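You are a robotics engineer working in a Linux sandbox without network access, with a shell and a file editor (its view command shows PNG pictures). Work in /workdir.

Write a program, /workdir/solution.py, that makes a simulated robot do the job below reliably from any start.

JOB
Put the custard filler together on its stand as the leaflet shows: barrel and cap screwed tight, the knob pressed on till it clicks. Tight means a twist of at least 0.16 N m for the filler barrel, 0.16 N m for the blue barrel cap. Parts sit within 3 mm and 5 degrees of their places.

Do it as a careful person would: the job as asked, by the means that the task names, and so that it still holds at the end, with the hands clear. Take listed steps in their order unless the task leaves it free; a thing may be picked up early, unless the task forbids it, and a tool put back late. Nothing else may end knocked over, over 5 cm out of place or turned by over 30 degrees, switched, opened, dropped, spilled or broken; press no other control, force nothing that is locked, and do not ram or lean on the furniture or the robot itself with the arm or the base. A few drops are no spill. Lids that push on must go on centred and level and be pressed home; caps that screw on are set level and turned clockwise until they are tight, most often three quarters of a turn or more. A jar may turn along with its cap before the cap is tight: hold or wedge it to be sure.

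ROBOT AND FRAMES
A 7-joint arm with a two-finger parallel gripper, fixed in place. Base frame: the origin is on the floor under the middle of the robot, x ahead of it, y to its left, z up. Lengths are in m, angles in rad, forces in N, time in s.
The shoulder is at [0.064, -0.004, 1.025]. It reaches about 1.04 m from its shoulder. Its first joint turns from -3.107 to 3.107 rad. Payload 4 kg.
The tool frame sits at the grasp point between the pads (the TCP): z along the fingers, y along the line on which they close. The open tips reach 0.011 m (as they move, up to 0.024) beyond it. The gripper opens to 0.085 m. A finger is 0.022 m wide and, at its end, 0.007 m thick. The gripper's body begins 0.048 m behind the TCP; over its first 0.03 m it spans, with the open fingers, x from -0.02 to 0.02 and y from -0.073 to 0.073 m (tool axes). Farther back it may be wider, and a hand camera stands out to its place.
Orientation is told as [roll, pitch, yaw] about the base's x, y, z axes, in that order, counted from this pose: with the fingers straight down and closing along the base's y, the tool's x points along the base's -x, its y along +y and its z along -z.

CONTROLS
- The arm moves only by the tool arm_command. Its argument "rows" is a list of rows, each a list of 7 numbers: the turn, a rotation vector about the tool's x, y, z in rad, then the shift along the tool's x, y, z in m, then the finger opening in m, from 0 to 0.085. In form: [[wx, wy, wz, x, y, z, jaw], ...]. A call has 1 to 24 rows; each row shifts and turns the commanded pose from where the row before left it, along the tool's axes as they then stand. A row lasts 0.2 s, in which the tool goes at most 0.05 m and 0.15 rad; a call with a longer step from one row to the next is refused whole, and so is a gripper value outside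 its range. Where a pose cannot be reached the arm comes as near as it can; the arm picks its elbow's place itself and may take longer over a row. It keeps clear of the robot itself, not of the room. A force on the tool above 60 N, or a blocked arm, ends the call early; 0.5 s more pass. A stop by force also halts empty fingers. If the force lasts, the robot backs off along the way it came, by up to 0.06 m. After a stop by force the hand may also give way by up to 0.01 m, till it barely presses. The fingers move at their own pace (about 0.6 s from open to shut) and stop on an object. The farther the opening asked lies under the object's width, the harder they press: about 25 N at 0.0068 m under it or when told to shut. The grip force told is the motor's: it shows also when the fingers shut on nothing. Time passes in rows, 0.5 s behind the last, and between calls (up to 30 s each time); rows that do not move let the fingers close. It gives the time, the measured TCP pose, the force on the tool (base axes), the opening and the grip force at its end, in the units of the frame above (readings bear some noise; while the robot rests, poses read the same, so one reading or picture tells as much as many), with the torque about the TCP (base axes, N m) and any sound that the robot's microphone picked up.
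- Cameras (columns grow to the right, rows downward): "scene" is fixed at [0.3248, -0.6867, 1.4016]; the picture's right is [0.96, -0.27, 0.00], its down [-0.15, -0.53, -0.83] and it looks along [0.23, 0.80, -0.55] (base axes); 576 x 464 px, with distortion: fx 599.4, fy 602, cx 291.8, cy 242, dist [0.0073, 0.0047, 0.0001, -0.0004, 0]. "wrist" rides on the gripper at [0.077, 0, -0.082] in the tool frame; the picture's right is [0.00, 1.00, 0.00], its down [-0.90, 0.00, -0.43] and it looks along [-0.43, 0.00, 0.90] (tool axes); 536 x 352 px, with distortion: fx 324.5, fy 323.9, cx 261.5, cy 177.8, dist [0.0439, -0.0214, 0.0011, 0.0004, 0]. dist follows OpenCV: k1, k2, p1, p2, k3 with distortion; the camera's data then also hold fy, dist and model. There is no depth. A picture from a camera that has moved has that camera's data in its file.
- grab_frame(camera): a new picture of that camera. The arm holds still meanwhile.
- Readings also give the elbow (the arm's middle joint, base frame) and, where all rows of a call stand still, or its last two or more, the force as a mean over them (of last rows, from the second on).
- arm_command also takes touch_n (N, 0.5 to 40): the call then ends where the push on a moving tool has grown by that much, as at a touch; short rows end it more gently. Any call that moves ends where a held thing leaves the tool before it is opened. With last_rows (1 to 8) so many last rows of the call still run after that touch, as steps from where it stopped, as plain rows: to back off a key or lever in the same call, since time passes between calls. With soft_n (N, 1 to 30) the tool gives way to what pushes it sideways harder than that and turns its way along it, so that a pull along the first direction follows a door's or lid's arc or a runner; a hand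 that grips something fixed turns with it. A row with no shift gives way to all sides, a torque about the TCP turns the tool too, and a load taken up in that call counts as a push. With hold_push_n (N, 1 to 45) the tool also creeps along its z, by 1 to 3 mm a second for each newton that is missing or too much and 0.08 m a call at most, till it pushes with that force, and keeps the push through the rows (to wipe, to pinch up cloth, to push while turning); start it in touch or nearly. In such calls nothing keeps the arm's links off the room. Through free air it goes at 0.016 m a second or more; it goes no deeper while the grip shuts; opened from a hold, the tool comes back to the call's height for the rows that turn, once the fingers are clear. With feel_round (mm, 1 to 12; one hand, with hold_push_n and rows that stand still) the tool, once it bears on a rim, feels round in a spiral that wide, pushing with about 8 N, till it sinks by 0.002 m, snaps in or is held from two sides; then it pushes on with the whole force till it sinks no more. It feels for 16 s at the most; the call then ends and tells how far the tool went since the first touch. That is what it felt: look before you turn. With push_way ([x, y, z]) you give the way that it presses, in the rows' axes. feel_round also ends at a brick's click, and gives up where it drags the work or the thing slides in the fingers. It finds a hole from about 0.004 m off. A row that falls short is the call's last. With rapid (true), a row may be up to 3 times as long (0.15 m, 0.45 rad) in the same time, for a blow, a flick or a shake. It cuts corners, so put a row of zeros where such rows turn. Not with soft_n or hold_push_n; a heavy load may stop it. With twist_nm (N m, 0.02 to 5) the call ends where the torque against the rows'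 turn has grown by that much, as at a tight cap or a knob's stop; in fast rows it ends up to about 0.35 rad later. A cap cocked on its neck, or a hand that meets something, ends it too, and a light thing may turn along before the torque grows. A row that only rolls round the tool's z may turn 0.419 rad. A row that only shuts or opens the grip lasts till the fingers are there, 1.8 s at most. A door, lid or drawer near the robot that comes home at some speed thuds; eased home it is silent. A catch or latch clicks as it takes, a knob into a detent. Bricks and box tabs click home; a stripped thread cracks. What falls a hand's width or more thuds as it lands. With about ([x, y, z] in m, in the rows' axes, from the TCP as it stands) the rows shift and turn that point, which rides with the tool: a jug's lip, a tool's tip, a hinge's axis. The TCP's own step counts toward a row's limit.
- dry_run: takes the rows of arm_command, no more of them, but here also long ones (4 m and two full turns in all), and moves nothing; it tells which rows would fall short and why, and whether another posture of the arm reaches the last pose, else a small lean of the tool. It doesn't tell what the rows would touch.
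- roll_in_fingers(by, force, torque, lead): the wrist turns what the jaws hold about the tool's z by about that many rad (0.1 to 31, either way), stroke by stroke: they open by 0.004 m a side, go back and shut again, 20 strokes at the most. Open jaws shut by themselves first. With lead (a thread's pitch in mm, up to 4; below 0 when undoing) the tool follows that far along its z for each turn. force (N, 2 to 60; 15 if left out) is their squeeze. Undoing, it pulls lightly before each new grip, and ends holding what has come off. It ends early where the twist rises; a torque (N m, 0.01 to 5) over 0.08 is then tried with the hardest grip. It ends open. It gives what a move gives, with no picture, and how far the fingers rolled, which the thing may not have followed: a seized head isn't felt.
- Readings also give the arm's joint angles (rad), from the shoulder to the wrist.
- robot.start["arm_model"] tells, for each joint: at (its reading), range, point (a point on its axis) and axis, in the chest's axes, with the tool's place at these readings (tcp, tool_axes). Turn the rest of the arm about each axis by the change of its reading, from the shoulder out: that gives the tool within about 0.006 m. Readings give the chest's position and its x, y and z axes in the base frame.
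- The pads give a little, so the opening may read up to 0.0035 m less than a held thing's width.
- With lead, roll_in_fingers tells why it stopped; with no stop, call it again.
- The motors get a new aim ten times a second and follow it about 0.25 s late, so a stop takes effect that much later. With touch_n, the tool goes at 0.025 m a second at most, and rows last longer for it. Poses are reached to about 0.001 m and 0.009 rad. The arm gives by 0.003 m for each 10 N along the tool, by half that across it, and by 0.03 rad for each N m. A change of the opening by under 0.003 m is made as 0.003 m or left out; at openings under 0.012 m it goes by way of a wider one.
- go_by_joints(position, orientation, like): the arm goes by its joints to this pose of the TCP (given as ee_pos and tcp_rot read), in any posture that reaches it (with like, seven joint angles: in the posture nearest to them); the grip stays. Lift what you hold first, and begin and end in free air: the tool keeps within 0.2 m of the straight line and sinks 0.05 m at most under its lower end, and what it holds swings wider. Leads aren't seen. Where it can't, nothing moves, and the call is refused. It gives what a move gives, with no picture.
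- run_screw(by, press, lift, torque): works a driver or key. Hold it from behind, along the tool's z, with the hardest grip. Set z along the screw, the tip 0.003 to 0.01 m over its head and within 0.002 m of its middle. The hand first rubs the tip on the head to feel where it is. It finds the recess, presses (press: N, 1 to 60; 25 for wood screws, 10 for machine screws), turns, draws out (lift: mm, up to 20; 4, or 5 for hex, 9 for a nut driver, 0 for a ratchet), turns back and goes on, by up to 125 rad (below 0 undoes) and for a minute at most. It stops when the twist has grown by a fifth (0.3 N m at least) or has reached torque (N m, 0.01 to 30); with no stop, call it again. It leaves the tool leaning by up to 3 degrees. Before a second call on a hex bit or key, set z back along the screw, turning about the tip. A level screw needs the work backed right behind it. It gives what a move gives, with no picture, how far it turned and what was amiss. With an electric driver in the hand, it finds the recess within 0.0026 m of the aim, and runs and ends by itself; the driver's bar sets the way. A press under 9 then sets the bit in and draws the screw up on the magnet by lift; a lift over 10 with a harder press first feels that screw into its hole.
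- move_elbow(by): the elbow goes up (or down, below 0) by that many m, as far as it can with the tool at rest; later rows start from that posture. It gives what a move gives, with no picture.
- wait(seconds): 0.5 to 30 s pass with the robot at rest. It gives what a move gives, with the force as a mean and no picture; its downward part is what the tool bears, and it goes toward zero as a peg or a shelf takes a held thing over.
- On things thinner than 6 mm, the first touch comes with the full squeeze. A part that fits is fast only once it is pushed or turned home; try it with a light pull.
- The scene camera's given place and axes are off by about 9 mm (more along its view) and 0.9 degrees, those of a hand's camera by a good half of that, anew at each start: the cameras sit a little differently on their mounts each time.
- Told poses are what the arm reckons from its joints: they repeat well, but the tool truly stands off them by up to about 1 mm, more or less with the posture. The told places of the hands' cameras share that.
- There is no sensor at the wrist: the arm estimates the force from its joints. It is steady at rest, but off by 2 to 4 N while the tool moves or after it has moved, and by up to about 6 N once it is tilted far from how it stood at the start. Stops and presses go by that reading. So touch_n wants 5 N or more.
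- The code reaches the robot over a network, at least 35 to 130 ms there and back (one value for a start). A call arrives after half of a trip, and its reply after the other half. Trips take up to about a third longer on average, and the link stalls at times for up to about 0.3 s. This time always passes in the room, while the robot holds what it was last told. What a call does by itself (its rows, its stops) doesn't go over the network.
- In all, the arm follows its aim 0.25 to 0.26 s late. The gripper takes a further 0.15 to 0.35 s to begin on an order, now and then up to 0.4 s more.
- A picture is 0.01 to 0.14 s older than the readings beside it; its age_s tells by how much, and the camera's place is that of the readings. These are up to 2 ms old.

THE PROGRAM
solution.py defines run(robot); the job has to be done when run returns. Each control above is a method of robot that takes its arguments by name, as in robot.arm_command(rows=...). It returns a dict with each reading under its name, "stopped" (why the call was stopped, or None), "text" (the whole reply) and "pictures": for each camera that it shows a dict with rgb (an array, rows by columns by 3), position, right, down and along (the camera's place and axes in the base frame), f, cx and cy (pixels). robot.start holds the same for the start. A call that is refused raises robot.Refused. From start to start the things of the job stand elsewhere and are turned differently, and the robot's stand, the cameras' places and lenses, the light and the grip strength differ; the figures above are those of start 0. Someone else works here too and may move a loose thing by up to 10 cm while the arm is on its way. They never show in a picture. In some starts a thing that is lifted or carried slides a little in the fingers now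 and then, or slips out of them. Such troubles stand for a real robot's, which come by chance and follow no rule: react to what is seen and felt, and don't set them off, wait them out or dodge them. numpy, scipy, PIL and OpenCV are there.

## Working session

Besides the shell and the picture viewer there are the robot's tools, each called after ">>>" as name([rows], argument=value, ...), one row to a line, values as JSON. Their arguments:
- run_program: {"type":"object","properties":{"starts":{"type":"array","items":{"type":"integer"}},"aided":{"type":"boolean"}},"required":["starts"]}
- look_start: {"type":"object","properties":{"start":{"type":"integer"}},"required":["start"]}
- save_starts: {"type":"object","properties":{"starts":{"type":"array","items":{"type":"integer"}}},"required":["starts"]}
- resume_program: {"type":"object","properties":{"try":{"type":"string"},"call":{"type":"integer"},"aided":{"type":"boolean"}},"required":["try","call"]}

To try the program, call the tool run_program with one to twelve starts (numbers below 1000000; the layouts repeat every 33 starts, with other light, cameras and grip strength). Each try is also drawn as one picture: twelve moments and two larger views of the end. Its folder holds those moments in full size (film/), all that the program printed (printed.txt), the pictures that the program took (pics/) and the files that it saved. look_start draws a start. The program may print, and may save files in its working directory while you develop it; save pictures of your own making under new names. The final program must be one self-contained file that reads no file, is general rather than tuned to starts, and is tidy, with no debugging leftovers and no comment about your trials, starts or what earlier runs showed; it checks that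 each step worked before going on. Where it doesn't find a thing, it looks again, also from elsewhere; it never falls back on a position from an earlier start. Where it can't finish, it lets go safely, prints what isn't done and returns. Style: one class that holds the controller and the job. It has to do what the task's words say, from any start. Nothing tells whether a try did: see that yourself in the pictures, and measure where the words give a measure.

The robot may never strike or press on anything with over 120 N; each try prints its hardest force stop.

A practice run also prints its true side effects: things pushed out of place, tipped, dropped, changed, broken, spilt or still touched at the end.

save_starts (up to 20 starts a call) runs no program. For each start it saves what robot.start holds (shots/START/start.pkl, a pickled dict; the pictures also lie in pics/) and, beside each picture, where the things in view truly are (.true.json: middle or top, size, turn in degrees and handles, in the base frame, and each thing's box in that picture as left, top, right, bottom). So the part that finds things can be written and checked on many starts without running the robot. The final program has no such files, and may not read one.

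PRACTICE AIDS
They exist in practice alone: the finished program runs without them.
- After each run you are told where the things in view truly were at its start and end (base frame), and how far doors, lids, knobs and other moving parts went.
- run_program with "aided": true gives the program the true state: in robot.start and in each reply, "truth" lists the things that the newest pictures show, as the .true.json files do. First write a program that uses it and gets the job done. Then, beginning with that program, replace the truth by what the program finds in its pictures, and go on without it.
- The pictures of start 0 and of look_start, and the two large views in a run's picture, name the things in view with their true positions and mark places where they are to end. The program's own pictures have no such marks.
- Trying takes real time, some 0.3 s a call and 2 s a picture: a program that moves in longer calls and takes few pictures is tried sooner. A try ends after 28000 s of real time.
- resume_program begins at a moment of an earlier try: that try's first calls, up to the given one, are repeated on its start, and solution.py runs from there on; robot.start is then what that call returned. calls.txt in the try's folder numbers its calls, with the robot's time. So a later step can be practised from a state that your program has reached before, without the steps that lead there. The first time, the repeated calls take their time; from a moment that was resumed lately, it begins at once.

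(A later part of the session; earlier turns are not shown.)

```bash
cd /workdir && ls && cmp solution.py /tmp/solution_v1.py && echo same_as_v1; wc -l src/*.py filler.py solution.py; awk 'length>100' src/*.py | head; diff <(cat /tmp/solution_v1.py) filler.py | head -300
```

```text
__pycache__
build.sh
dev.py
dev0.py
dev_solution.py
faults.py
filler.py
off.py
pics
runs
shots
solution.py
src
start0
sub.py
t1.py
t10.py
t11.py
t12.py
t13.py
t14.py
t15.py
t16.py
t17.py
t18.py
t19.py
t2.py
t20.py
t21.py
t22.py
t23.py
t24.py
t25.py
t26.py
t27.py
t28.py
t29.py
t3.py
t4.py
t5.py
t6.py
t7.py
t8.py
t9.py
t_b.py
t_cal.py
t_f.py
t_h.py
una.py
v
same_as_v1
    91 src/a_head.py
   226 src/b_geom.py
   152 src/c_vision.py
   384 src/d_fit.py
   239 src/e_ctl.py
   318 src/f_see.py
   180 src/g_plan.py
   338 src/h_job.py
  1928 filler.py
  1857 solution.py
  5713 total
22c22
< OPEN = 0.085
---
> OPEN, SHUT = 0.085, 0.012
72c72
<              ("cap", 83, 74, 3, 7, (0, 18), 58, 0.45, (0, 0.35), (1.57,)),
---
>              ("cap", 83, 74, 3, 7, (0, 18), 58, 0.45, (0, 0.35, 0.85), (1.57,)),
74c74
<              ("knob", 136, 132, 2, 5, (16, 24), 40, 0.45, (0, 0.25), (1.45,))]}
---
>              ("knob", 136, 132, 2, 5, (16, 24), 40, 0.45, (0, 0.25, 0.55), (1.45,))]}
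819c819
< def awkwardness(positions, rotations):
---
> def awkwardness(positions, rotations, most_tilt=1.25):
827c827
<     return np.where((tilt < 1.25) & (stretch < 0.73), cost, np.inf)
---
>     return np.where((tilt < most_tilt) & (stretch < 0.73), cost, np.inf)
1444c1444,1445
<                 costs = goal.cost + awkwardness(positions, rotations) + 0.15 * np.abs(ahead - 0.35)
---
>                 costs = (goal.cost + awkwardness(positions, rotations, 1.25 + 8 * goal.fall)
>                          + 0.15 * np.abs(ahead - 0.35))
1465c1466
<         the goals; with no goals, for only gripping it. None if there is no way."""
---
>         the goals; None if there is no way."""
1476c1477
<                 placings[number] = self.placings(name, grip.pose, goals) if goals else [(0,)]
---
>                 placings[number] = self.placings(name, grip.pose, goals)
1495c1496
<                     placed[number] = self.best_placing(name, placings[number])[0] if goals else 0
---
>                     placed[number] = self.best_placing(name, placings[number])[0]
1501c1502,1503
<         return [SimpleNamespace(pose=self.place_of(name, home=False), cost=0.0, on_stand=True)]
---
>         rest = self.place_of(name, home=False)
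>         return [SimpleNamespace(pose=rest, cost=0.0, on_stand=True, fall=0.0)]
1504c1506,1507
<         """Free places on the board for a part with its axis at one of these angles from upright."""
---
>         """Free places on the board for a part with its axis at one of these angles from upright.
>         At the steepest angle from which it rights itself, it may also be left a short fall."""
1528c1531,1533
<                     for aside in (0, 0.8, -0.8, 1.5, -1.5) if polar else (0,):
---
>                     asides = (0, 0.8, -0.8, 1.5, -1.5) if polar else (0,)
>                     falls = (0, 0.02, 0.04) if rank == 2 and polar < 1 else (0,)
>                     for aside, fall in itertools.product(asides, falls):
1532,1534c1537,1540
<                         foot[2] += BOARD_TOP - lowest_height(name, foot[None], axis[None])[0]
<                         goals.append(SimpleNamespace(pose=(foot, axis), on_stand=False,
<                                                      cost=cost + 0.2 * abs(aside) + 0.7 * rank))
---
>                         foot[2] += BOARD_TOP + fall - lowest_height(name, foot[None], axis[None])[0]
>                         goals.append(SimpleNamespace(
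>                             pose=(foot, axis), on_stand=False, fall=fall,
>                             cost=cost + 0.2 * abs(aside) + 0.7 * rank + 40 * fall))
1536a1543,1590
>     def choose_shift(self, name):
>         """A grip and the goals for standing a part on a free place, or else for laying it down
>         handier; None if there is no way."""
>         near, as_it_is = middle(name, self.parts[name]), angle_between(self.parts[name][1], UP)
>         for polars in (PARTS[name].stands, PARTS[name].lies, (as_it_is,)):
>             goals = self.board_goals(name, near, polars)
>             choice = goals and self.choose_grip(name, goals)
>             if choice:
>                 return choice, goals
>         return None
> 
>     def sweeps(self, name):
>         """Level shifts that would take a part to more room, the best first."""
>         place, surface = middle(name, self.parts[name]), part_points(name, self.parts[name])
>         least, found = min(self.thing_gaps(surface, name).min(), 0) - 0.003, []
>         for angle, length in itertools.product(np.arange(16) * np.pi / 8, (0.04, 0.07, 0.11)):
>             shift = self.board[1] @ turn(UP * angle)[:, 0] * length
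>             gaps = [self.thing_gaps(surface + u * shift, name).min() for u in (0.25, 0.5, 0.75, 1)]
>             x, y, _ = in_frame(self.board, place + shift)
>             if min(gaps) > least and x > -0.15 and abs(y) < 0.27:
>                 apart = np.linalg.norm((place + shift - self.stand[0])[:2])
>                 found.append((gaps[-1] + 0.2 * min(apart, 0.22), shift))
>         return [shift for _, shift in sorted(found, key=lambda option: -option[0])]
> 
>     def choose_sweep(self, name):
>         """The hand's pose behind a part, and the shift by which its shut fingers sweep the part
>         to more room; None if there is no way."""
>         place, points = middle(name, self.parts[name]), hand_points(round(SHUT / MM))
>         headings = np.arange(8) * np.pi / 4
>         rotations = np.array([hand_down(heading) for heading in headings] + [
>             leaning_out(hand_down(heading), toward, lean)
>             for heading, toward, lean in itertools.product(headings, headings, (0.4, 0.8))])
>         costs = awkwardness(np.tile(place, (len(rotations), 1)), rotations)
>         rotations = rotations[np.argsort(costs)[:np.isfinite(costs).sum()]]
>         for shift, rotation, back in itertools.product(
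>                 self.sweeps(name)[:12], rotations, (0.024, 0.032, 0.042, 0.06, 0.075)):
>             start = place - back * unit(shift) - rotation[:, 2] * tip_reach(SHUT)
>             start[2] = BOARD_TOP + 0.003 - np.min(points @ rotation[2])
>             stroke, body = shift + unit(shift) * 0.005, from_frame((start, rotation), points)
>             if (all(self.thing_gaps(body + UP * lift).min() > 0.002 for lift in (0, 0.02, 0.05))
>                     and part_distance(body + unit(shift) * 0.02, name, self.parts[name]).min() < 0
>                     and all(self.thing_gaps(body + u * stroke, name).min() > 0.002
>                             for u in (0.25, 0.5, 0.75, 1))
>                     and all(self.reachable((start + step, rotation))
>                             for step in (UP * 0.05, stroke))):
>                 return (start, rotation), stroke
>         return None
> 
1663,1664c1717,1718
<         hand = self.upright_over(top + tip_reach(0.012))
<         if not self.travel(shifted(hand, UP * 0.03), 0.012):
---
>         hand = self.upright_over(top + tip_reach(SHUT))
>         if not self.travel(shifted(hand, UP * 0.03), SHUT):
1744c1798,1799
<         if above is not None and -0.004 < above < PARTS[name].rests - PARTS[name].home + 0.002:
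---
>         slack = 0.007 if name == "piston" else 0.003    # a plain rod shows its height poorly
>         if above is not None and -0.004 < above < PARTS[name].rests - PARTS[name].home + slack:
1752,1753c1807,1808
<         board, or clearing room round it, if need be."""
<         for _ in range(5):
---
>         board, or getting room round it, if need be."""
>         for _ in range(6):
1758,1767c1813,1814
<             if not self.shift_on_board(name):
<                 place = middle(name, self.parts[name])
<                 gaps = {other: part_distance(place[None], other, pose)[0]
<                         for other, pose in self.parts.items() if other not in self.fitted + [name]}
<                 for other in sorted(gaps, key=gaps.get)[:2]:
<                     self.locate(other)
<                     if self.shift_on_board(other):
<                         break
<                 else:
<                     break
---
>             if not (self.shift_on_board(name) or self.make_room(name) or self.sweep_out(name)):
>                 break
1772,1778c1819,1836
<         near, as_it_is = middle(name, self.parts[name]), angle_between(self.parts[name][1], UP)
<         for polars in (PARTS[name].stands, PARTS[name].lies, (as_it_is,)):
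<             goals = self.board_goals(name, near, polars)
<             choice = goals and self.choose_grip(name, goals)
<             if choice:
<                 self.pick_up(name, *choice)
<                 self.set_down(goals)
---
>         plan = self.choose_shift(name)
>         if plan:
>             self.pick_up(name, *plan[0])
>             self.set_down(plan[1])
>         return bool(plan)
> 
>     def make_room(self, name):
>         """Moves a part's neighbour away, if loose parts are what keeps the hand off it; tells
>         whether it did."""
>         parts, place = self.parts, middle(name, self.parts[name])
>         self.parts = {other: parts[other] for other in self.fitted + [name]}
>         would_help = self.choose_grip(name, self.stand_goal(name)) or self.choose_shift(name)
>         gaps = {other: part_distance(place[None], other, pose)[0]
>                 for other, pose in parts.items() if other not in self.parts}
>         self.parts = parts
>         for other in sorted(gaps, key=gaps.get)[:2] if would_help else ():
>             self.locate(other)
>             if self.shift_on_board(other):
1780a1839,1851
> 
>     def sweep_out(self, name):
>         """Gently sweeps a part out of a corner with the shut fingers; tells whether it could."""
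>         plan = self.choose_sweep(name)
>         if not plan or not self.travel(shifted(plan[0], UP * 0.05), SHUT):
>             return False
>         start, stroke = plan
>         self.handled.add(name)
>         if self.feel_to(start) < 0.003:
>             self.feel_to(shifted(start, stroke))
>             self.parts[name] = shifted(self.parts[name], 0.9 * (self.hand[0] - start[0]))
>         self.back_off()
>         return True
```

```bash
cd /workdir && cat src/a_head.py src/g_plan.py
```

```text
"""Puts the custard filler together on its stand.

Every part is a solid of revolution. The hand camera is calibrated at the start; parts are
then found by fitting their outlines to several pictures, stood upright where they lie or
lean, and stacked on the stand's axis in the leaflet's order. Each step is checked by sight
and feel before the next one begins.

A pose of the hand is (position, rotation matrix); a pose of a part is (foot, axis).
"""
import itertools
from functools import lru_cache
from types import SimpleNamespace

import cv2
import numpy as np
from scipy.optimize import least_squares
from scipy.spatial.transform import Rotation

MM = 0.001
UP = np.array([0.0, 0.0, 1.0])
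LEVEL, ANY_WAY = np.eye(3)[:2], np.eye(3)
OPEN, SHUT = 0.085, 0.012
TABLE_TOP = 0.8
BOARD_TOP = 0.808
NECK_TOP = 0.886
CAMERA_PLACE = np.array([0.077, 0.0, -0.082])
CAMERA_SIGHT = np.array([-0.43, 0.0, 0.903])
FOUND = 0.5     # the least score of a part that is searched for
SURE = 0.6      # the score at which the search need not go on
SEEN = 0.3      # the least share of a part's edges that shows where the part is
PAINTED = 0.35  # the least share of its surface that shows its paint there

# Half sections in mm from the foot up: (radius, height, paint of the face that begins there).
SECTIONS = {
    "nozzle": [(0, 0, "brass"), (5, 0, "brass"), (11.5, 20, "brass"), (11.5, 36, "brass"),
               (19.5, 36, "brass"), (19.5, 44, "brass"), (11.5, 44, "brass"),
               (11.5, 49.3, "brass"), (8.2, 49.5, "brass"), (8.2, 45, "brass"), (0, 45, "brass")],
    "strainer": [(0, 8, "green"), (12.5, 8, "green"), (12.5, 0, "green"), (19.3, 0, "green"),
                 (19.3, 10.7, "green"), (13.3, 11.2, "pale"), (0, 11.2, "pale")],
    "barrel": [(21.3, 0, "pale"), (25, 0, "pale"), (25, 2.6, "blue"), (25, 13, "pale"),
               (25, 97.3, "pale"), (23, 98, "pale"), (21, 96.2, "pale"), (21, 34, "pale"),
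               (16, 34, "pale"), (16, 31, "pale"), (21, 31, "pale")],
    "piston": [(0, 0, "pale"), (18, 0, "pale"), (20, 2, "pale"), (20, 5, "black"),
               (20, 8.8, "pale"), (20.2, 11.7, "pale"), (6, 12, "pale"), (6, 120, "pale"),
               (4.4, 122, "pale"), (0, 122, "pale")],
    "cap": [(6.4, 15, "blue"), (25.5, 15, "blue"), (25.5, 0, "blue"), (28.7, 0, "blue"),
            (28.9, 18.4, "blue"), (6.4, 19.2, "blue")],
    "collar": [(6.4, 2, "red"), (8.5, 0, "red"), (12.9, 0, "red"), (12.9, 32, "red"),
               (8.5, 32, "red"), (6.4, 30, "red")],
    "knob": [(0, 12, "black"), (6.3, 12, "black"), (6.3, 0, "black"), (16.8, 0, "black"),
             (16.8, 12, "black"), (19.9, 16, "black"), (19.9, 24, "black"), (15.4, 30.8, "black"),
             (0, 30.8, "black")],
    "neck": [(12.3, 0, "pale"), (20.2, 0, "pale"), (20.2, 10.7, "pale"), (19, 12, "pale"),
             (13.8, 12, "pale"), (12.4, 10.3, "pale")],
    "holder": [(12.5, 0, "none"), (16.5, 0, "none"), (16.5, 39, "none"), (12.5, 39, "none")],
}
PAINTS = ["none", "brass", "green", "blue", "red", "black", "pale"]

# The parts in the leaflet's order. In mm: the foot's height over the neck's top where the part
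# first rests and where it is home, how far it may be left to drop, how much higher it must stop
# to count as caught on a rim, and the band by which it is gripped with that band's width. In
# rad: how far the hand may lean on it as it goes on, and the angles from upright at which it may
# be let go on the board so that it stands, and so that it lies; it rests at the first of each.
PARTS = {name: SimpleNamespace(rests=rests * MM, home=home * MM, drop=drop * MM, caught=caught * MM,
                               band=np.array(band) * MM, width=width * MM, lean=lean,
                               stands=stands, lies=lies)
         for name, rests, home, drop, caught, band, width, lean, stands, lies in [
             ("nozzle", -36, -36, 12, 14, (36, 44), 39, 1.2, (), (1.19, 1.5, 1.8)),
             ("strainer", 8, 8, 2.5, 3.8, (0, 11), 39, 0.45, (0, 0.35, 0.7), (1.57,)),
             ("barrel", -3, -12, 4, 7, (14, 97), 50, 0.45, (0,), (1.57,)),
             ("piston", 22, 22, 8, 14, (14, 120), 12, 0.65, (0,), (1.69,)),
             ("cap", 83, 74, 3, 7, (0, 18), 58, 0.45, (0, 0.35, 0.85), (1.57,)),
             ("collar", 93, 93, 12, 14, (0, 32), 26, 0.65, (0, 0.25), (1.57,)),
             ("knob", 136, 132, 2, 5, (16, 24), 40, 0.45, (0, 0.25, 0.55), (1.45,))]}
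SCREWED = ("barrel", "cap")
THREAD_PITCH = 0.003
TIGHT_NM = 0.16
FIRM_NM = 1.5 * TIGHT_NM
MOST_SETBACKS = 15
MOST_SECONDS = 3600

# Boxes, by low and high corner, in the frame of the stand (x away from the robot, z from the
# floor) and of the board, on which the leaflet and the nozzle's holder stand.
STAND_BOXES = [((-0.055, -0.075, 0.8), (0.055, 0.075, 0.814)),
               ((-0.035, -0.05, 0.8), (0.035, 0.05, 0.874))]
BOARD_BOX = ((-0.12, -0.28, 0.7), (0.12, 0.28, BOARD_TOP))
BACK_CLUTTER = ((0.15, -1.0, 0.8), (1.0, 1.0, 0.89))
LEAFLET_FOOT, LEAFLET_LEAN, LEAFLET_HALF_WIDTH, LEAFLET_TOP = 0.137, 0.46, 0.212, 1.067
HOLDER_PLACE = np.array([0.05, 0.13, BOARD_TOP])


    # ------------------------------------------------------------ choosing grips

    def crowding(self, name, hand, lift, openings):
        """A cost for the hand being at a part, infinite if it won't fit, and the opening to use."""
        width, up = PARTS[name].width, way_up(hand[1])
        shut = from_frame(hand, hand_points(round(width / MM)))
        if self.floor_gap(shut) < 0.0012:
            return np.inf, None
        shut_gap = self.thing_gaps(shut, name).min()
        best = np.inf, None
        for rank, opening in enumerate(openings if shut_gap > 0.002 else ()):
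            opening = min(width + opening, OPEN)
            points = from_frame(hand, hand_points(round(opening / MM)))
            gap = shut_gap + 0.004
            for height in (0, 0.012, 0.028, 0.05):
                gap = min(gap, self.thing_gaps(points + height * up, name).min())
                if gap < 0.002:
                    break
            if gap > 0.002 and self.floor_gap(points) > 0.0012:
                best = min(best, (0.25 * rank + 1.5 * ramp(gap, 0.01, 0.002), opening))
            if gap > 0.01:
                break
        if best[1] and not (self.reachable(hand) and self.reachable(shifted(hand, UP * lift))):
            return np.inf, None
        return best

    def placings(self, name, grip, goals):
        """The hand's poses that bring a part, held so, to one of the goals; the easiest first."""
        lean, found = angle_between(grip[1], -UP), []
        for goal in goals:
            if not goal.on_stand or lean < PARTS[name].lean:
                positions, rotations = hands_on(grip, goal.pose)
                ahead = np.sum(unit(positions[:, :2]) * rotations[:, :2, 0], 1)
                costs = (goal.cost + awkwardness(positions, rotations, 1.25 + 8 * goal.fall)
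                         + 0.15 * np.abs(ahead - 0.35))
                found += [(costs[k], goal, (positions[k], rotations[k]))
                          for k in np.flatnonzero(np.isfinite(costs))]
        return sorted(found, key=lambda placing: placing[0])

    def best_placing(self, name, placings, limit=np.inf):
        """The cheapest of these for which there is room: cost, goal, hand's pose and opening."""
        best = limit, None, None, None
        for cost, goal, hand in placings[:60]:
            if cost >= best[0]:
                break
            slack = PARTS[name].drop if goal.on_stand else 0.0
            lift = self.stack_top - goal.pose[0][2] + 0.03 if goal.on_stand else 0.05
            extra, opening = self.crowding(name, shifted(hand, UP * slack), max(lift, 0.05),
                                           (0.016, 0.008))
            if cost + extra < best[0]:
                best = cost + extra, goal, hand, opening
        return best

    def choose_grip(self, name, goals):
        """The hand's pose and opening for picking a part up so that it can be brought to one of
        the goals; None if there is no way."""
        options, placings, placed = [], {}, {}
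        width = PARTS[name].width
        tips = np.array(list(itertools.product(
            (-0.011, 0.011), (-width / 2 - 0.007, width / 2 + 0.007), [tip_reach(width)])))
        for number, grip in enumerate(grips(name)):
            positions, rotations = hands_on(grip.pose, self.parts[name])
            costs = grip.cost + awkwardness(positions, rotations)
            lowest = positions[:, 2] + np.min(rotations[:, 2] @ tips.T, 1)
            costs[lowest < TABLE_TOP + 0.001] = np.inf
            if np.isfinite(costs).any():
                placings[number] = self.placings(name, grip.pose, goals)
                if placings[number]:
                    options += [(costs[k] + placings[number][0][0], costs[k], number,
                                 (positions[k], rotations[k]))
                                for k in np.flatnonzero(np.isfinite(costs))]
        best = np.inf, None
        for least, cost, number, hand in sorted(options, key=lambda option: option[0])[:4000]:
            if least >= best[0] - 0.05:
                break
            if cost + placed.get(number, 0) >= best[0]:
                continue
            extra, opening = self.crowding(name, hand, 0.05, (0.022, 0.013, 0.007))
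            if least + extra >= best[0]:
                continue
            if number not in placed:
                body = hand_points(round(width / MM) + 7)
                if part_distance(body, name, grips(name)[number].pose).min() < 0.0025:
                    placed[number] = np.inf
                else:
                    placed[number] = self.best_placing(name, placings[number])[0]
            if cost + extra + placed[number] < best[0]:
                best = cost + extra + placed[number], (hand, opening)
        return best[1]

    def stand_goal(self, name):
        rest = self.place_of(name, home=False)
        return [SimpleNamespace(pose=rest, cost=0.0, on_stand=True, fall=0.0)]

    def board_goals(self, name, near, polars):
        """Free places on the board for a part with its axis at one of these angles from upright.
        At the steepest angle from which it rights itself, it may also be left a short fall."""
        if not polars:
            return []
        ticks = np.arange(-0.085, 0.07, 0.015), np.arange(-0.24, 0.245, 0.015), [BOARD_TOP + 0.012]
        spots = from_frame(self.board, np.stack(np.meshgrid(*ticks), -1).reshape(-1, 3))
        spread = max(shape(name).radius, shape(name).height / 2 * np.sin(polars[0]))
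        angles = np.linspace(0, 2 * np.pi, 12, False)
        ring = np.c_[np.cos(angles), np.sin(angles), np.zeros(12)] * spread
        probes = np.vstack([spots + step for step in ring] + [spots])
        room = self.thing_gaps(probes, name).reshape(13, -1).min(0)
        costs = (1.5 * np.linalg.norm((spots - near)[:, :2], axis=1) + ramp(room, 0.05, 0.01)
                 + 2 * np.maximum(np.linalg.norm(spots[:, :2], axis=1) - 0.62, 0)
                 + 0.4 * ramp(np.linalg.norm((spots - self.stand[0])[:, :2], axis=1), 0.18, 0.1))
        costs[room < 0.01] = np.inf
        for earlier in list(PARTS)[len(self.fitted):list(PARTS).index(name)]:
            if earlier in self.parts:
                offsets = spots - middle(earlier, self.parts[earlier])
                costs += 2 * ramp(np.linalg.norm(offsets[:, :2], axis=1), 0.15, 0.06)
        goals = []
        for _ in range(4):
            if np.isfinite(costs.min()):
                spot, cost = spots[costs.argmin()], costs.min()
                costs[np.linalg.norm(spots - spot, axis=1) < 0.045] = np.inf
                for rank, polar in enumerate(polars):
                    asides = (0, 0.8, -0.8, 1.5, -1.5) if polar else (0,)
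                    falls = (0, 0.02, 0.04) if rank == 2 and polar < 1 else (0,)
                    for aside, fall in itertools.product(asides, falls):
                        heading = np.arctan2(-spot[1], -spot[0]) + aside
                        axis = turn(UP * heading) @ [np.sin(polar), 0, np.cos(polar)]
                        foot = spot - axis * shape(name).height / 2
                        foot[2] += BOARD_TOP + fall - lowest_height(name, foot[None], axis[None])[0]
                        goals.append(SimpleNamespace(
                            pose=(foot, axis), on_stand=False, fall=fall,
                            cost=cost + 0.2 * abs(aside) + 0.7 * rank + 40 * fall))
        return goals

    def choose_shift(self, name):
        """A grip and the goals for standing a part on a free place, or else for laying it down
        handier; None if there is no way."""
        near, as_it_is = middle(name, self.parts[name]), angle_between(self.parts[name][1], UP)
        for polars in (PARTS[name].stands, PARTS[name].lies, (as_it_is,)):
            goals = self.board_goals(name, near, polars)
            choice = goals and self.choose_grip(name, goals)
            if choice:
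                return choice, goals
        return None

    def sweeps(self, name):
        """Level shifts that would take a part to more room, the best first."""
        place, surface = middle(name, self.parts[name]), part_points(name, self.parts[name])
        least, found = min(self.thing_gaps(surface, name).min(), 0) - 0.003, []
        for angle, length in itertools.product(np.arange(16) * np.pi / 8, (0.04, 0.07, 0.11)):
            shift = self.board[1] @ turn(UP * angle)[:, 0] * length
            gaps = [self.thing_gaps(surface + u * shift, name).min() for u in (0.25, 0.5, 0.75, 1)]
            x, y, _ = in_frame(self.board, place + shift)
            if min(gaps) > least and x > -0.15 and abs(y) < 0.27:
                apart = np.linalg.norm((place + shift - self.stand[0])[:2])
                found.append((gaps[-1] + 0.2 * min(apart, 0.22), shift))
        return [shift for _, shift in sorted(found, key=lambda option: -option[0])]

    def choose_sweep(self, name):
        """The hand's pose behind a part, and the shift by which its shut fingers sweep the part
        to more room; None if there is no way."""
        place, points = middle(name, self.parts[name]), hand_points(round(SHUT / MM))
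        headings = np.arange(8) * np.pi / 4
        rotations = np.array([hand_down(heading) for heading in headings] + [
            leaning_out(hand_down(heading), toward, lean)
            for heading, toward, lean in itertools.product(headings, headings, (0.4, 0.8))])
        costs = awkwardness(np.tile(place, (len(rotations), 1)), rotations)
        rotations = rotations[np.argsort(costs)[:np.isfinite(costs).sum()]]
        for shift, rotation, back in itertools.product(
                self.sweeps(name)[:12], rotations, (0.024, 0.032, 0.042, 0.06, 0.075)):
            start = place - back * unit(shift) - rotation[:, 2] * tip_reach(SHUT)
            start[2] = BOARD_TOP + 0.003 - np.min(points @ rotation[2])
            stroke, body = shift + unit(shift) * 0.005, from_frame((start, rotation), points)
            if (all(self.thing_gaps(body + UP * lift).min() > 0.002 for lift in (0, 0.02, 0.05))
                    and part_distance(body + unit(shift) * 0.02, name, self.parts[name]).min() < 0
                    and all(self.thing_gaps(body + u * stroke, name).min() > 0.002
                            for u in (0.25, 0.5, 0.75, 1))
                    and all(self.reachable((start + step, rotation))
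                            for step in (UP * 0.05, stroke))):
                return (start, rotation), stroke
        return None
```

```bash
cd /workdir && cat src/h_job.py
```

```text
    # ------------------------------------------------------------ handling

    def reach_for(self, name, hand, opening):
        """Brings the open fingers round a part, after a last look that it is still there."""
        if not self.travel(shifted(hand, 0.05 * way_up(hand[1])), opening):
            raise RuntimeError(f"no free way to the {name}")
        expected, views = self.parts[name], [self.look()]
        pose, support = fit_part(name, expected, views, self.solids(name), (3, 2, 1.5), LEVEL)
        shift = pose[0] - expected[0]
        if support < SEEN or np.linalg.norm(shift) > 0.003:
            raise RuntimeError(f"the {name} is no longer where it was")
        self.parts[name] = shifted(expected, shift / 2)
        if self.feel_to(shifted(hand, shift / 2)) > 0.003:
            raise RuntimeError(f"the fingers met something on their way to the {name}")

    def pick_up(self, name, hand, opening):
        self.reach_for(name, hand, opening)
        self.handled.add(name)
        self.set_jaw(PARTS[name].width - 0.009)
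        self.rest()
        if not self.gripping(name):
            self.set_jaw(opening)
            raise RuntimeError(f"the fingers missed the {name}")
        foot, axis = to_hand(self.hand, self.parts.pop(name))
        touched = foot + axis * np.clip((UP * 0.015 - foot) @ axis, *PARTS[name].band)
        self.held = name
        self.grip = self.first_grip = foot - [0, touched[1], 0], axis
        self.move(shifted(self.aim, UP * 0.05), 0.012)

    def let_go(self, opening):
        """Opens the fingers and draws them off the part."""
        name, self.held = self.held, None
        if name:
            self.parts[name] = to_base(self.hand, self.grip)
        self.set_jaw(opening)
        self.back_off()

    def holding_at(self, pose, like):
        """The hand's pose, turned about like this one, that has the held part at a pose."""
        rotation = turn(swing(like[1] @ self.grip[1], pose[1])) @ like[1]
        return pose[0] - rotation @ self.grip[0], rotation

    def bring(self, goals):
        """Carries the held part to just beside and over one of the goals, and sees there how it
        sits in the fingers. Gives the goal, the hand's pose at it, the opening and the picture."""
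        name = self.held
        for attempt in range(4):
            _, goal, hand, opening = self.best_placing(name, self.placings(name, self.grip, goals))
            if goal is None:
                raise RuntimeError(f"the {name} cannot be put there as it is held")
            if goal.on_stand:
                back = -unit(np.cross(hand[1][:, 1], -UP) * [1, 1, 0])
                over = UP * (self.stack_top + 0.015 - goal.pose[0][2]) + 0.045 * back
            else:
                over = UP * 0.03
            if not self.travel(shifted(hand, over + UP * 0.004 * attempt)):
                raise RuntimeError(f"no free way with the {name}")
            view = self.look()
            if self.measure_grip(view) < 0.004 or (attempt > 1 and not goal.on_stand):
                return goal, self.holding_at(goal.pose, hand), opening, view
        raise RuntimeError(f"it is not clear how the {name} sits in the fingers")

    def set_down(self, goals):
        """Stands or lays the held part on the board."""
        goal, hand, opening, _ = self.bring(goals)
        self.move(shifted(hand, UP * 0.015), 0.01)
        self.feel_to(shifted(hand, -UP * 0.003), 0.0015, 6)
        self.let_go(opening)

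    def put_on(self):
        """Lowers the held part onto the stand till it rests, and lets go of it."""
        name = self.held
        self.offered.add(name)
        for _ in range(4):
            _, hand, opening, view = self.bring(self.stand_goal(name))
            before = self.stand[0]
            if (self.settle_stand([view], trust=0.5) < SEEN
                    or np.linalg.norm(self.stand[0] - before) > 0.0015):
                print("The stand is not as it was: looking for it again.")
                self.take_stock()
                continue
            rest = self.place_of(name, home=False)
            hand = self.holding_at(rest, hand)
            over = shifted(hand, UP * (self.stack_top - rest[0][2] + 0.008))
            self.move(shifted(over, UP * 0.007), 0.015)
            self.move(over, 0.01)
            if self.lower_onto(name, hand):
                if name == "knob":
                    self.press_knob()
                self.let_go(opening)
                return
            self.move(shifted(over, UP * 0.007), 0.01)
        raise RuntimeError(f"the {name} does not go on")

    def lower_onto(self, name, hand):
        """Lowers the hand, feeling for the way in if the part catches; tells whether it got in."""
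        for attempt in range(3):
            self.feel_to((np.r_[self.aim[0][:2], hand[0][2] - 0.007], self.aim[1]), 0.003, 7)
            if self.hand[0][2] - hand[0][2] < PARTS[name].caught:
                return True
            if attempt < 2:
                self.command([[0] * 6 + [self.jaw]] * 3, hold_push_n=8, feel_round=4,
                             push_way=(self.aim[1].T @ -UP).tolist())
        return False

    def press_knob(self):
        """Pushes the knob down, in the fingers or under their tips, till it clicks."""
        for force in (28, 38):
            self.move(shifted(self.aim, -UP * 0.02), 0.0015, touch_n=force)
            self.clicked |= any(word in self.reading["text"] for word in ("snap", "click"))
            if self.clicked:
                return

    def upright_over(self, height):
        """The hand's pose on the stand's axis, as upright as lets it get there from above."""
        outward = np.arctan2(self.stand[0][1], self.stand[0][0])
        for lean in (0.0, 0.1, 0.2, 0.3, 0.4):
            hand = self.stand[0] + UP * height, hand_down(outward, lean)
            if self.reachable(shifted(hand, UP * 0.055)):
                return hand
        raise RuntimeError("the stand is out of reach")

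    def press_with_tips(self):
        """Presses the knob, where it rests on the rod, with the shut fingers."""
        self.parts["knob"] = self.place_of("knob", home=False)
        top = self.parts["knob"][0][2] + shape("knob").height
        hand = self.upright_over(top + tip_reach(SHUT))
        if not self.travel(shifted(hand, UP * 0.03), SHUT):
            raise RuntimeError("no free way to the knob")
        self.feel_to(shifted(hand, -UP * 0.002), 0.002)
        self.press_knob()
        self.back_off()

    def screw_down(self, name):
        """Turns a part that rests on its thread clockwise till it is tight, and gives the twist
        that it then stands. The hand pushes down meanwhile, so that the stand stays put.

        The felt twist is noisy, so before the thread's end it has to be felt twice running.
        """
        part = PARTS[name]
        grip_height = {"barrel": 0.076, "cap": 0.007}[name] + tip_reach(part.width)
        foot, home = self.parts[name][0][2], self.place_of(name)[0][2]
        self.reach_for(name, self.upright_over(foot + grip_height), part.width + 0.02)
        centre = self.parts[name][0] * [1, 1, 0]
        outward = np.arctan2(centre[1], centre[0])
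        step, rows, shut, apart = 0.4, 11, part.width - 0.008, part.width + 0.014
        self.move((centre + UP * (foot + grip_height), hand_down(outward)), 0.01)
        start = hand_down(outward + step * (rows // 2))
        thread = 2 * np.pi * (part.rests - part.home) / THREAD_PITCH
        turned, twists = 0.0, [0.0, 0.0]
        while min(twists[-1 if turned > thread - 0.2 else -2:]) < FIRM_NM:
            if turned > thread + 3 * step * rows or len(twists) > 20:
                break
            height = max(home, foot - turned / (2 * np.pi) * THREAD_PITCH) + grip_height
            self.move((centre + UP * height, start), 0.01)
            self.command([[0] * 6 + [shut]] + [[0, 0, step, 0, 0, 0, shut]] * rows
                         + [[0] * 6 + [apart]] + [[0, 0, -step, 0, 0, 0, apart]] * rows,
                         hold_push_n=10, twist_nm=2 * TIGHT_NM)
            so_far = (turn_of(start.T @ self.hand[1])[2] + 0.2) % (2 * np.pi) - 0.2
            turned += so_far if self.gripping(name) else step * rows
            may_be_tight = self.reading["stopped"] or turned > thread
            twists.append(self.try_twist(name, apart) if may_be_tight else 0.0)
        self.parts[name] = centre + UP * home, UP
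        self.let_go(part.width + 0.02)
        return twists[-1]

    def try_twist(self, name, apart):
        """Grips anew, turns on slowly with the hardest grip, and gives the twist felt at rest."""
        self.command([[0, 0, 0, 0, 0, -0.003, apart]])
        self.command([[0, 0, -0.1, 0, 0, 0, apart]] * 2 + [[0, 0, 0.025, 0, 0, 0, apart]] * 2
                     + [[0] * 6 + [apart]] * 2)
        idle = self.reading["torque"][2]
        self.set_jaw(0)
        if not self.gripping(name):
            raise RuntimeError(f"the {name} is not between the fingers")
        idle, twists = (idle + self.reading["torque"][2]) / 2, []
        while len(twists) < 12 and max(twists, default=0) < 2.5 * TIGHT_NM:
            self.command([[0, 0, 0.016, 0, 0, 0, 0]] + [[0] * 7] * 2, hold_push_n=10)
            twists.append(self.reading["torque"][2] - idle)
        self.command([[0, 0, 0, 0, 0, -0.003, apart]])
        return np.mean(sorted(twists)[len(twists) // 2:])

    # ------------------------------------------------------------ the job

    def height_on_stand(self, name, home):
        """Looks for a part on the stand; tells how far above home it sits, or None unless it
        sits level on the stand's axis."""
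        self.parts[name] = expected = self.place_of(name, home)
        target = expected[0] + UP * max(shape(name).height / 2, shape(name).height - 0.03)
        views = self.look_round(target + UP * 0.02 * (name == "nozzle"), (1.5, -1.5), 0.2, name)
        others = self.solids(name)
        starts = [shifted(self.place_of(name), UP * above) for above in (0, 0.0045, 0.009)]
        pose, support = best_of_fits(name, starts, views, others, (6, 4, 3, 2, 1.5), ANY_WAY)
        askew, askew_support = fit_part(name, pose, views, others, (6, 4, 3, 2, 1.5))
        off = pose[0] - self.place_of(name)[0]
        if (support < SEEN or painted_share(name, pose, views, others) < PAINTED
                or np.linalg.norm(off[:2]) > 0.005
                or (angle_between(askew[1], UP) > 0.07 and askew_support > support + 0.03)):
            return None
        self.shift_stand(off * (0.5 if name in ("nozzle", "strainer", "piston") else 1.0))
        self.parts[name] = shifted(self.place_of(name), UP * off[2])
        return off[2]

    def rests_on_stand(self, name):
        """Whether a part is seen on the stand, between where it first rests and home."""
        before = self.parts.get(name)
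        above = self.height_on_stand(name, home=False)
        slack = 0.007 if name == "piston" else 0.003    # a plain rod shows its height poorly
        if above is not None and -0.004 < above < PARTS[name].rests - PARTS[name].home + slack:
            return True
        del self.parts[name]
        self.parts.update({name: before} if before else {})
        return False

    def fetch(self, name):
        """Gets a part into the hand so that it can go on the stand, first turning it on the
        board, or getting room round it, if need be."""
        for _ in range(6):
            self.locate(name)
            choice = self.choose_grip(name, self.stand_goal(name))
            if choice:
                return self.pick_up(name, *choice)
            if not (self.shift_on_board(name) or self.make_room(name) or self.sweep_out(name)):
                break
        raise RuntimeError(f"no way to grip the {name}")

    def shift_on_board(self, name):
        """Stands a part on a free place, or else lays it down handier; tells whether it could."""
        plan = self.choose_shift(name)
        if plan:
            self.pick_up(name, *plan[0])
            self.set_down(plan[1])
        return bool(plan)

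    def make_room(self, name):
        """Moves a part's neighbour away, if loose parts are what keeps the hand off it; tells
        whether it did."""
        parts, place = self.parts, middle(name, self.parts[name])
        self.parts = {other: parts[other] for other in self.fitted + [name]}
        would_help = self.choose_grip(name, self.stand_goal(name)) or self.choose_shift(name)
        gaps = {other: part_distance(place[None], other, pose)[0]
                for other, pose in parts.items() if other not in self.parts}
        self.parts = parts
        for other in sorted(gaps, key=gaps.get)[:2] if would_help else ():
            self.locate(other)
            if self.shift_on_board(other):
                return True
        return False

    def sweep_out(self, name):
        """Gently sweeps a part out of a corner with the shut fingers; tells whether it could."""
        plan = self.choose_sweep(name)
        if not plan or not self.travel(shifted(plan[0], UP * 0.05), SHUT):
            return False
        start, stroke = plan
        self.handled.add(name)
        if self.feel_to(start) < 0.003:
            self.feel_to(shifted(start, stroke))
            self.parts[name] = shifted(self.parts[name], 0.9 * (self.hand[0] - start[0]))
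        self.back_off()
        return True

    def stand_barrel_up(self):
        """Stands a lying barrel up before anything else is touched, so that it cannot roll off."""
        for _ in range(2):
            if self.handled - {"barrel"} or abs(self.parts.get("barrel", self.neck)[1][2]) > 0.8:
                return
            self.locate("barrel")
            if abs(self.parts["barrel"][1][2]) > 0.8 or not self.shift_on_board("barrel"):
                return

    def fit_on(self, name):
        """One step of the leaflet."""
        if self.held or name not in self.offered or not self.rests_on_stand(name):
            if self.clicked:
                raise RuntimeError("the knob has clicked, but does not show in its place")
            if not self.held:
                self.fetch(name)
            self.put_on()
            if not self.rests_on_stand(name):
                raise RuntimeError(f"the {name} does not sit right on the stand")
        if name in SCREWED:
            twist = self.screw_down(name)
            if twist < FIRM_NM:
                raise RuntimeError(f"the {name} is not tight")
            above = self.height_on_stand(name, home=True)
            if above is None or above > 0.002:
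                raise RuntimeError(f"the {name} is stuck before it is screwed home")
            print(f"The {name} is tight: it stood a twist of {twist:.2f} N m.")
        if name == "knob" and not self.clicked:
            self.press_with_tips()
            if not (self.clicked and self.rests_on_stand(name)):
                raise RuntimeError("the knob has not clicked home")
        self.fitted.append(name)
        self.parts[name] = self.place_of(name)

    def free_hand(self):
        """Puts down what the hand holds, and gets clear of the work."""
        if self.held:
            name, near, as_it_is = self.held, self.aim[0], angle_between(self.grip[1], -UP)
            for polars in (PARTS[name].stands, PARTS[name].lies, (as_it_is,)):
                goals = self.board_goals(name, near, polars)
                if self.best_placing(name, self.placings(name, self.grip, goals))[1]:
                    break
            self.set_down(goals)
        elif self.reading["grip_force"] > 5:
            self.set_jaw(self.reading["opening"] + 0.014)
        if self.board:
            self.go_home()

    def run(self):
        """Does the job, taking stock at first and anew after each setback."""
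        unsure, setbacks = True, 0
        while (len(self.fitted) < len(PARTS) and setbacks < MOST_SETBACKS
               and self.reading["time_s"] < MOST_SECONDS):
            try:
                if unsure:
                    self.free_hand()
                    self.take_stock()
                unsure = False
                self.stand_barrel_up()
                self.fit_on(self.due)
            except (RuntimeError, self.robot.Refused) as trouble:
                print(f"Setback: {trouble}.")
                self.aim, unsure, setbacks = self.hand, True, setbacks + 1
        for _ in range(3):
            try:
                self.free_hand()
                break
            except (RuntimeError, self.robot.Refused) as trouble:
                print(f"Setback: {trouble}.")
                self.aim = self.hand
        missing = [name for name in PARTS if name not in self.fitted]
        print(f"Not done: {', '.join(missing)}." if missing else "The filler is put together.")


def run(robot):
    Filler(robot).run()
```

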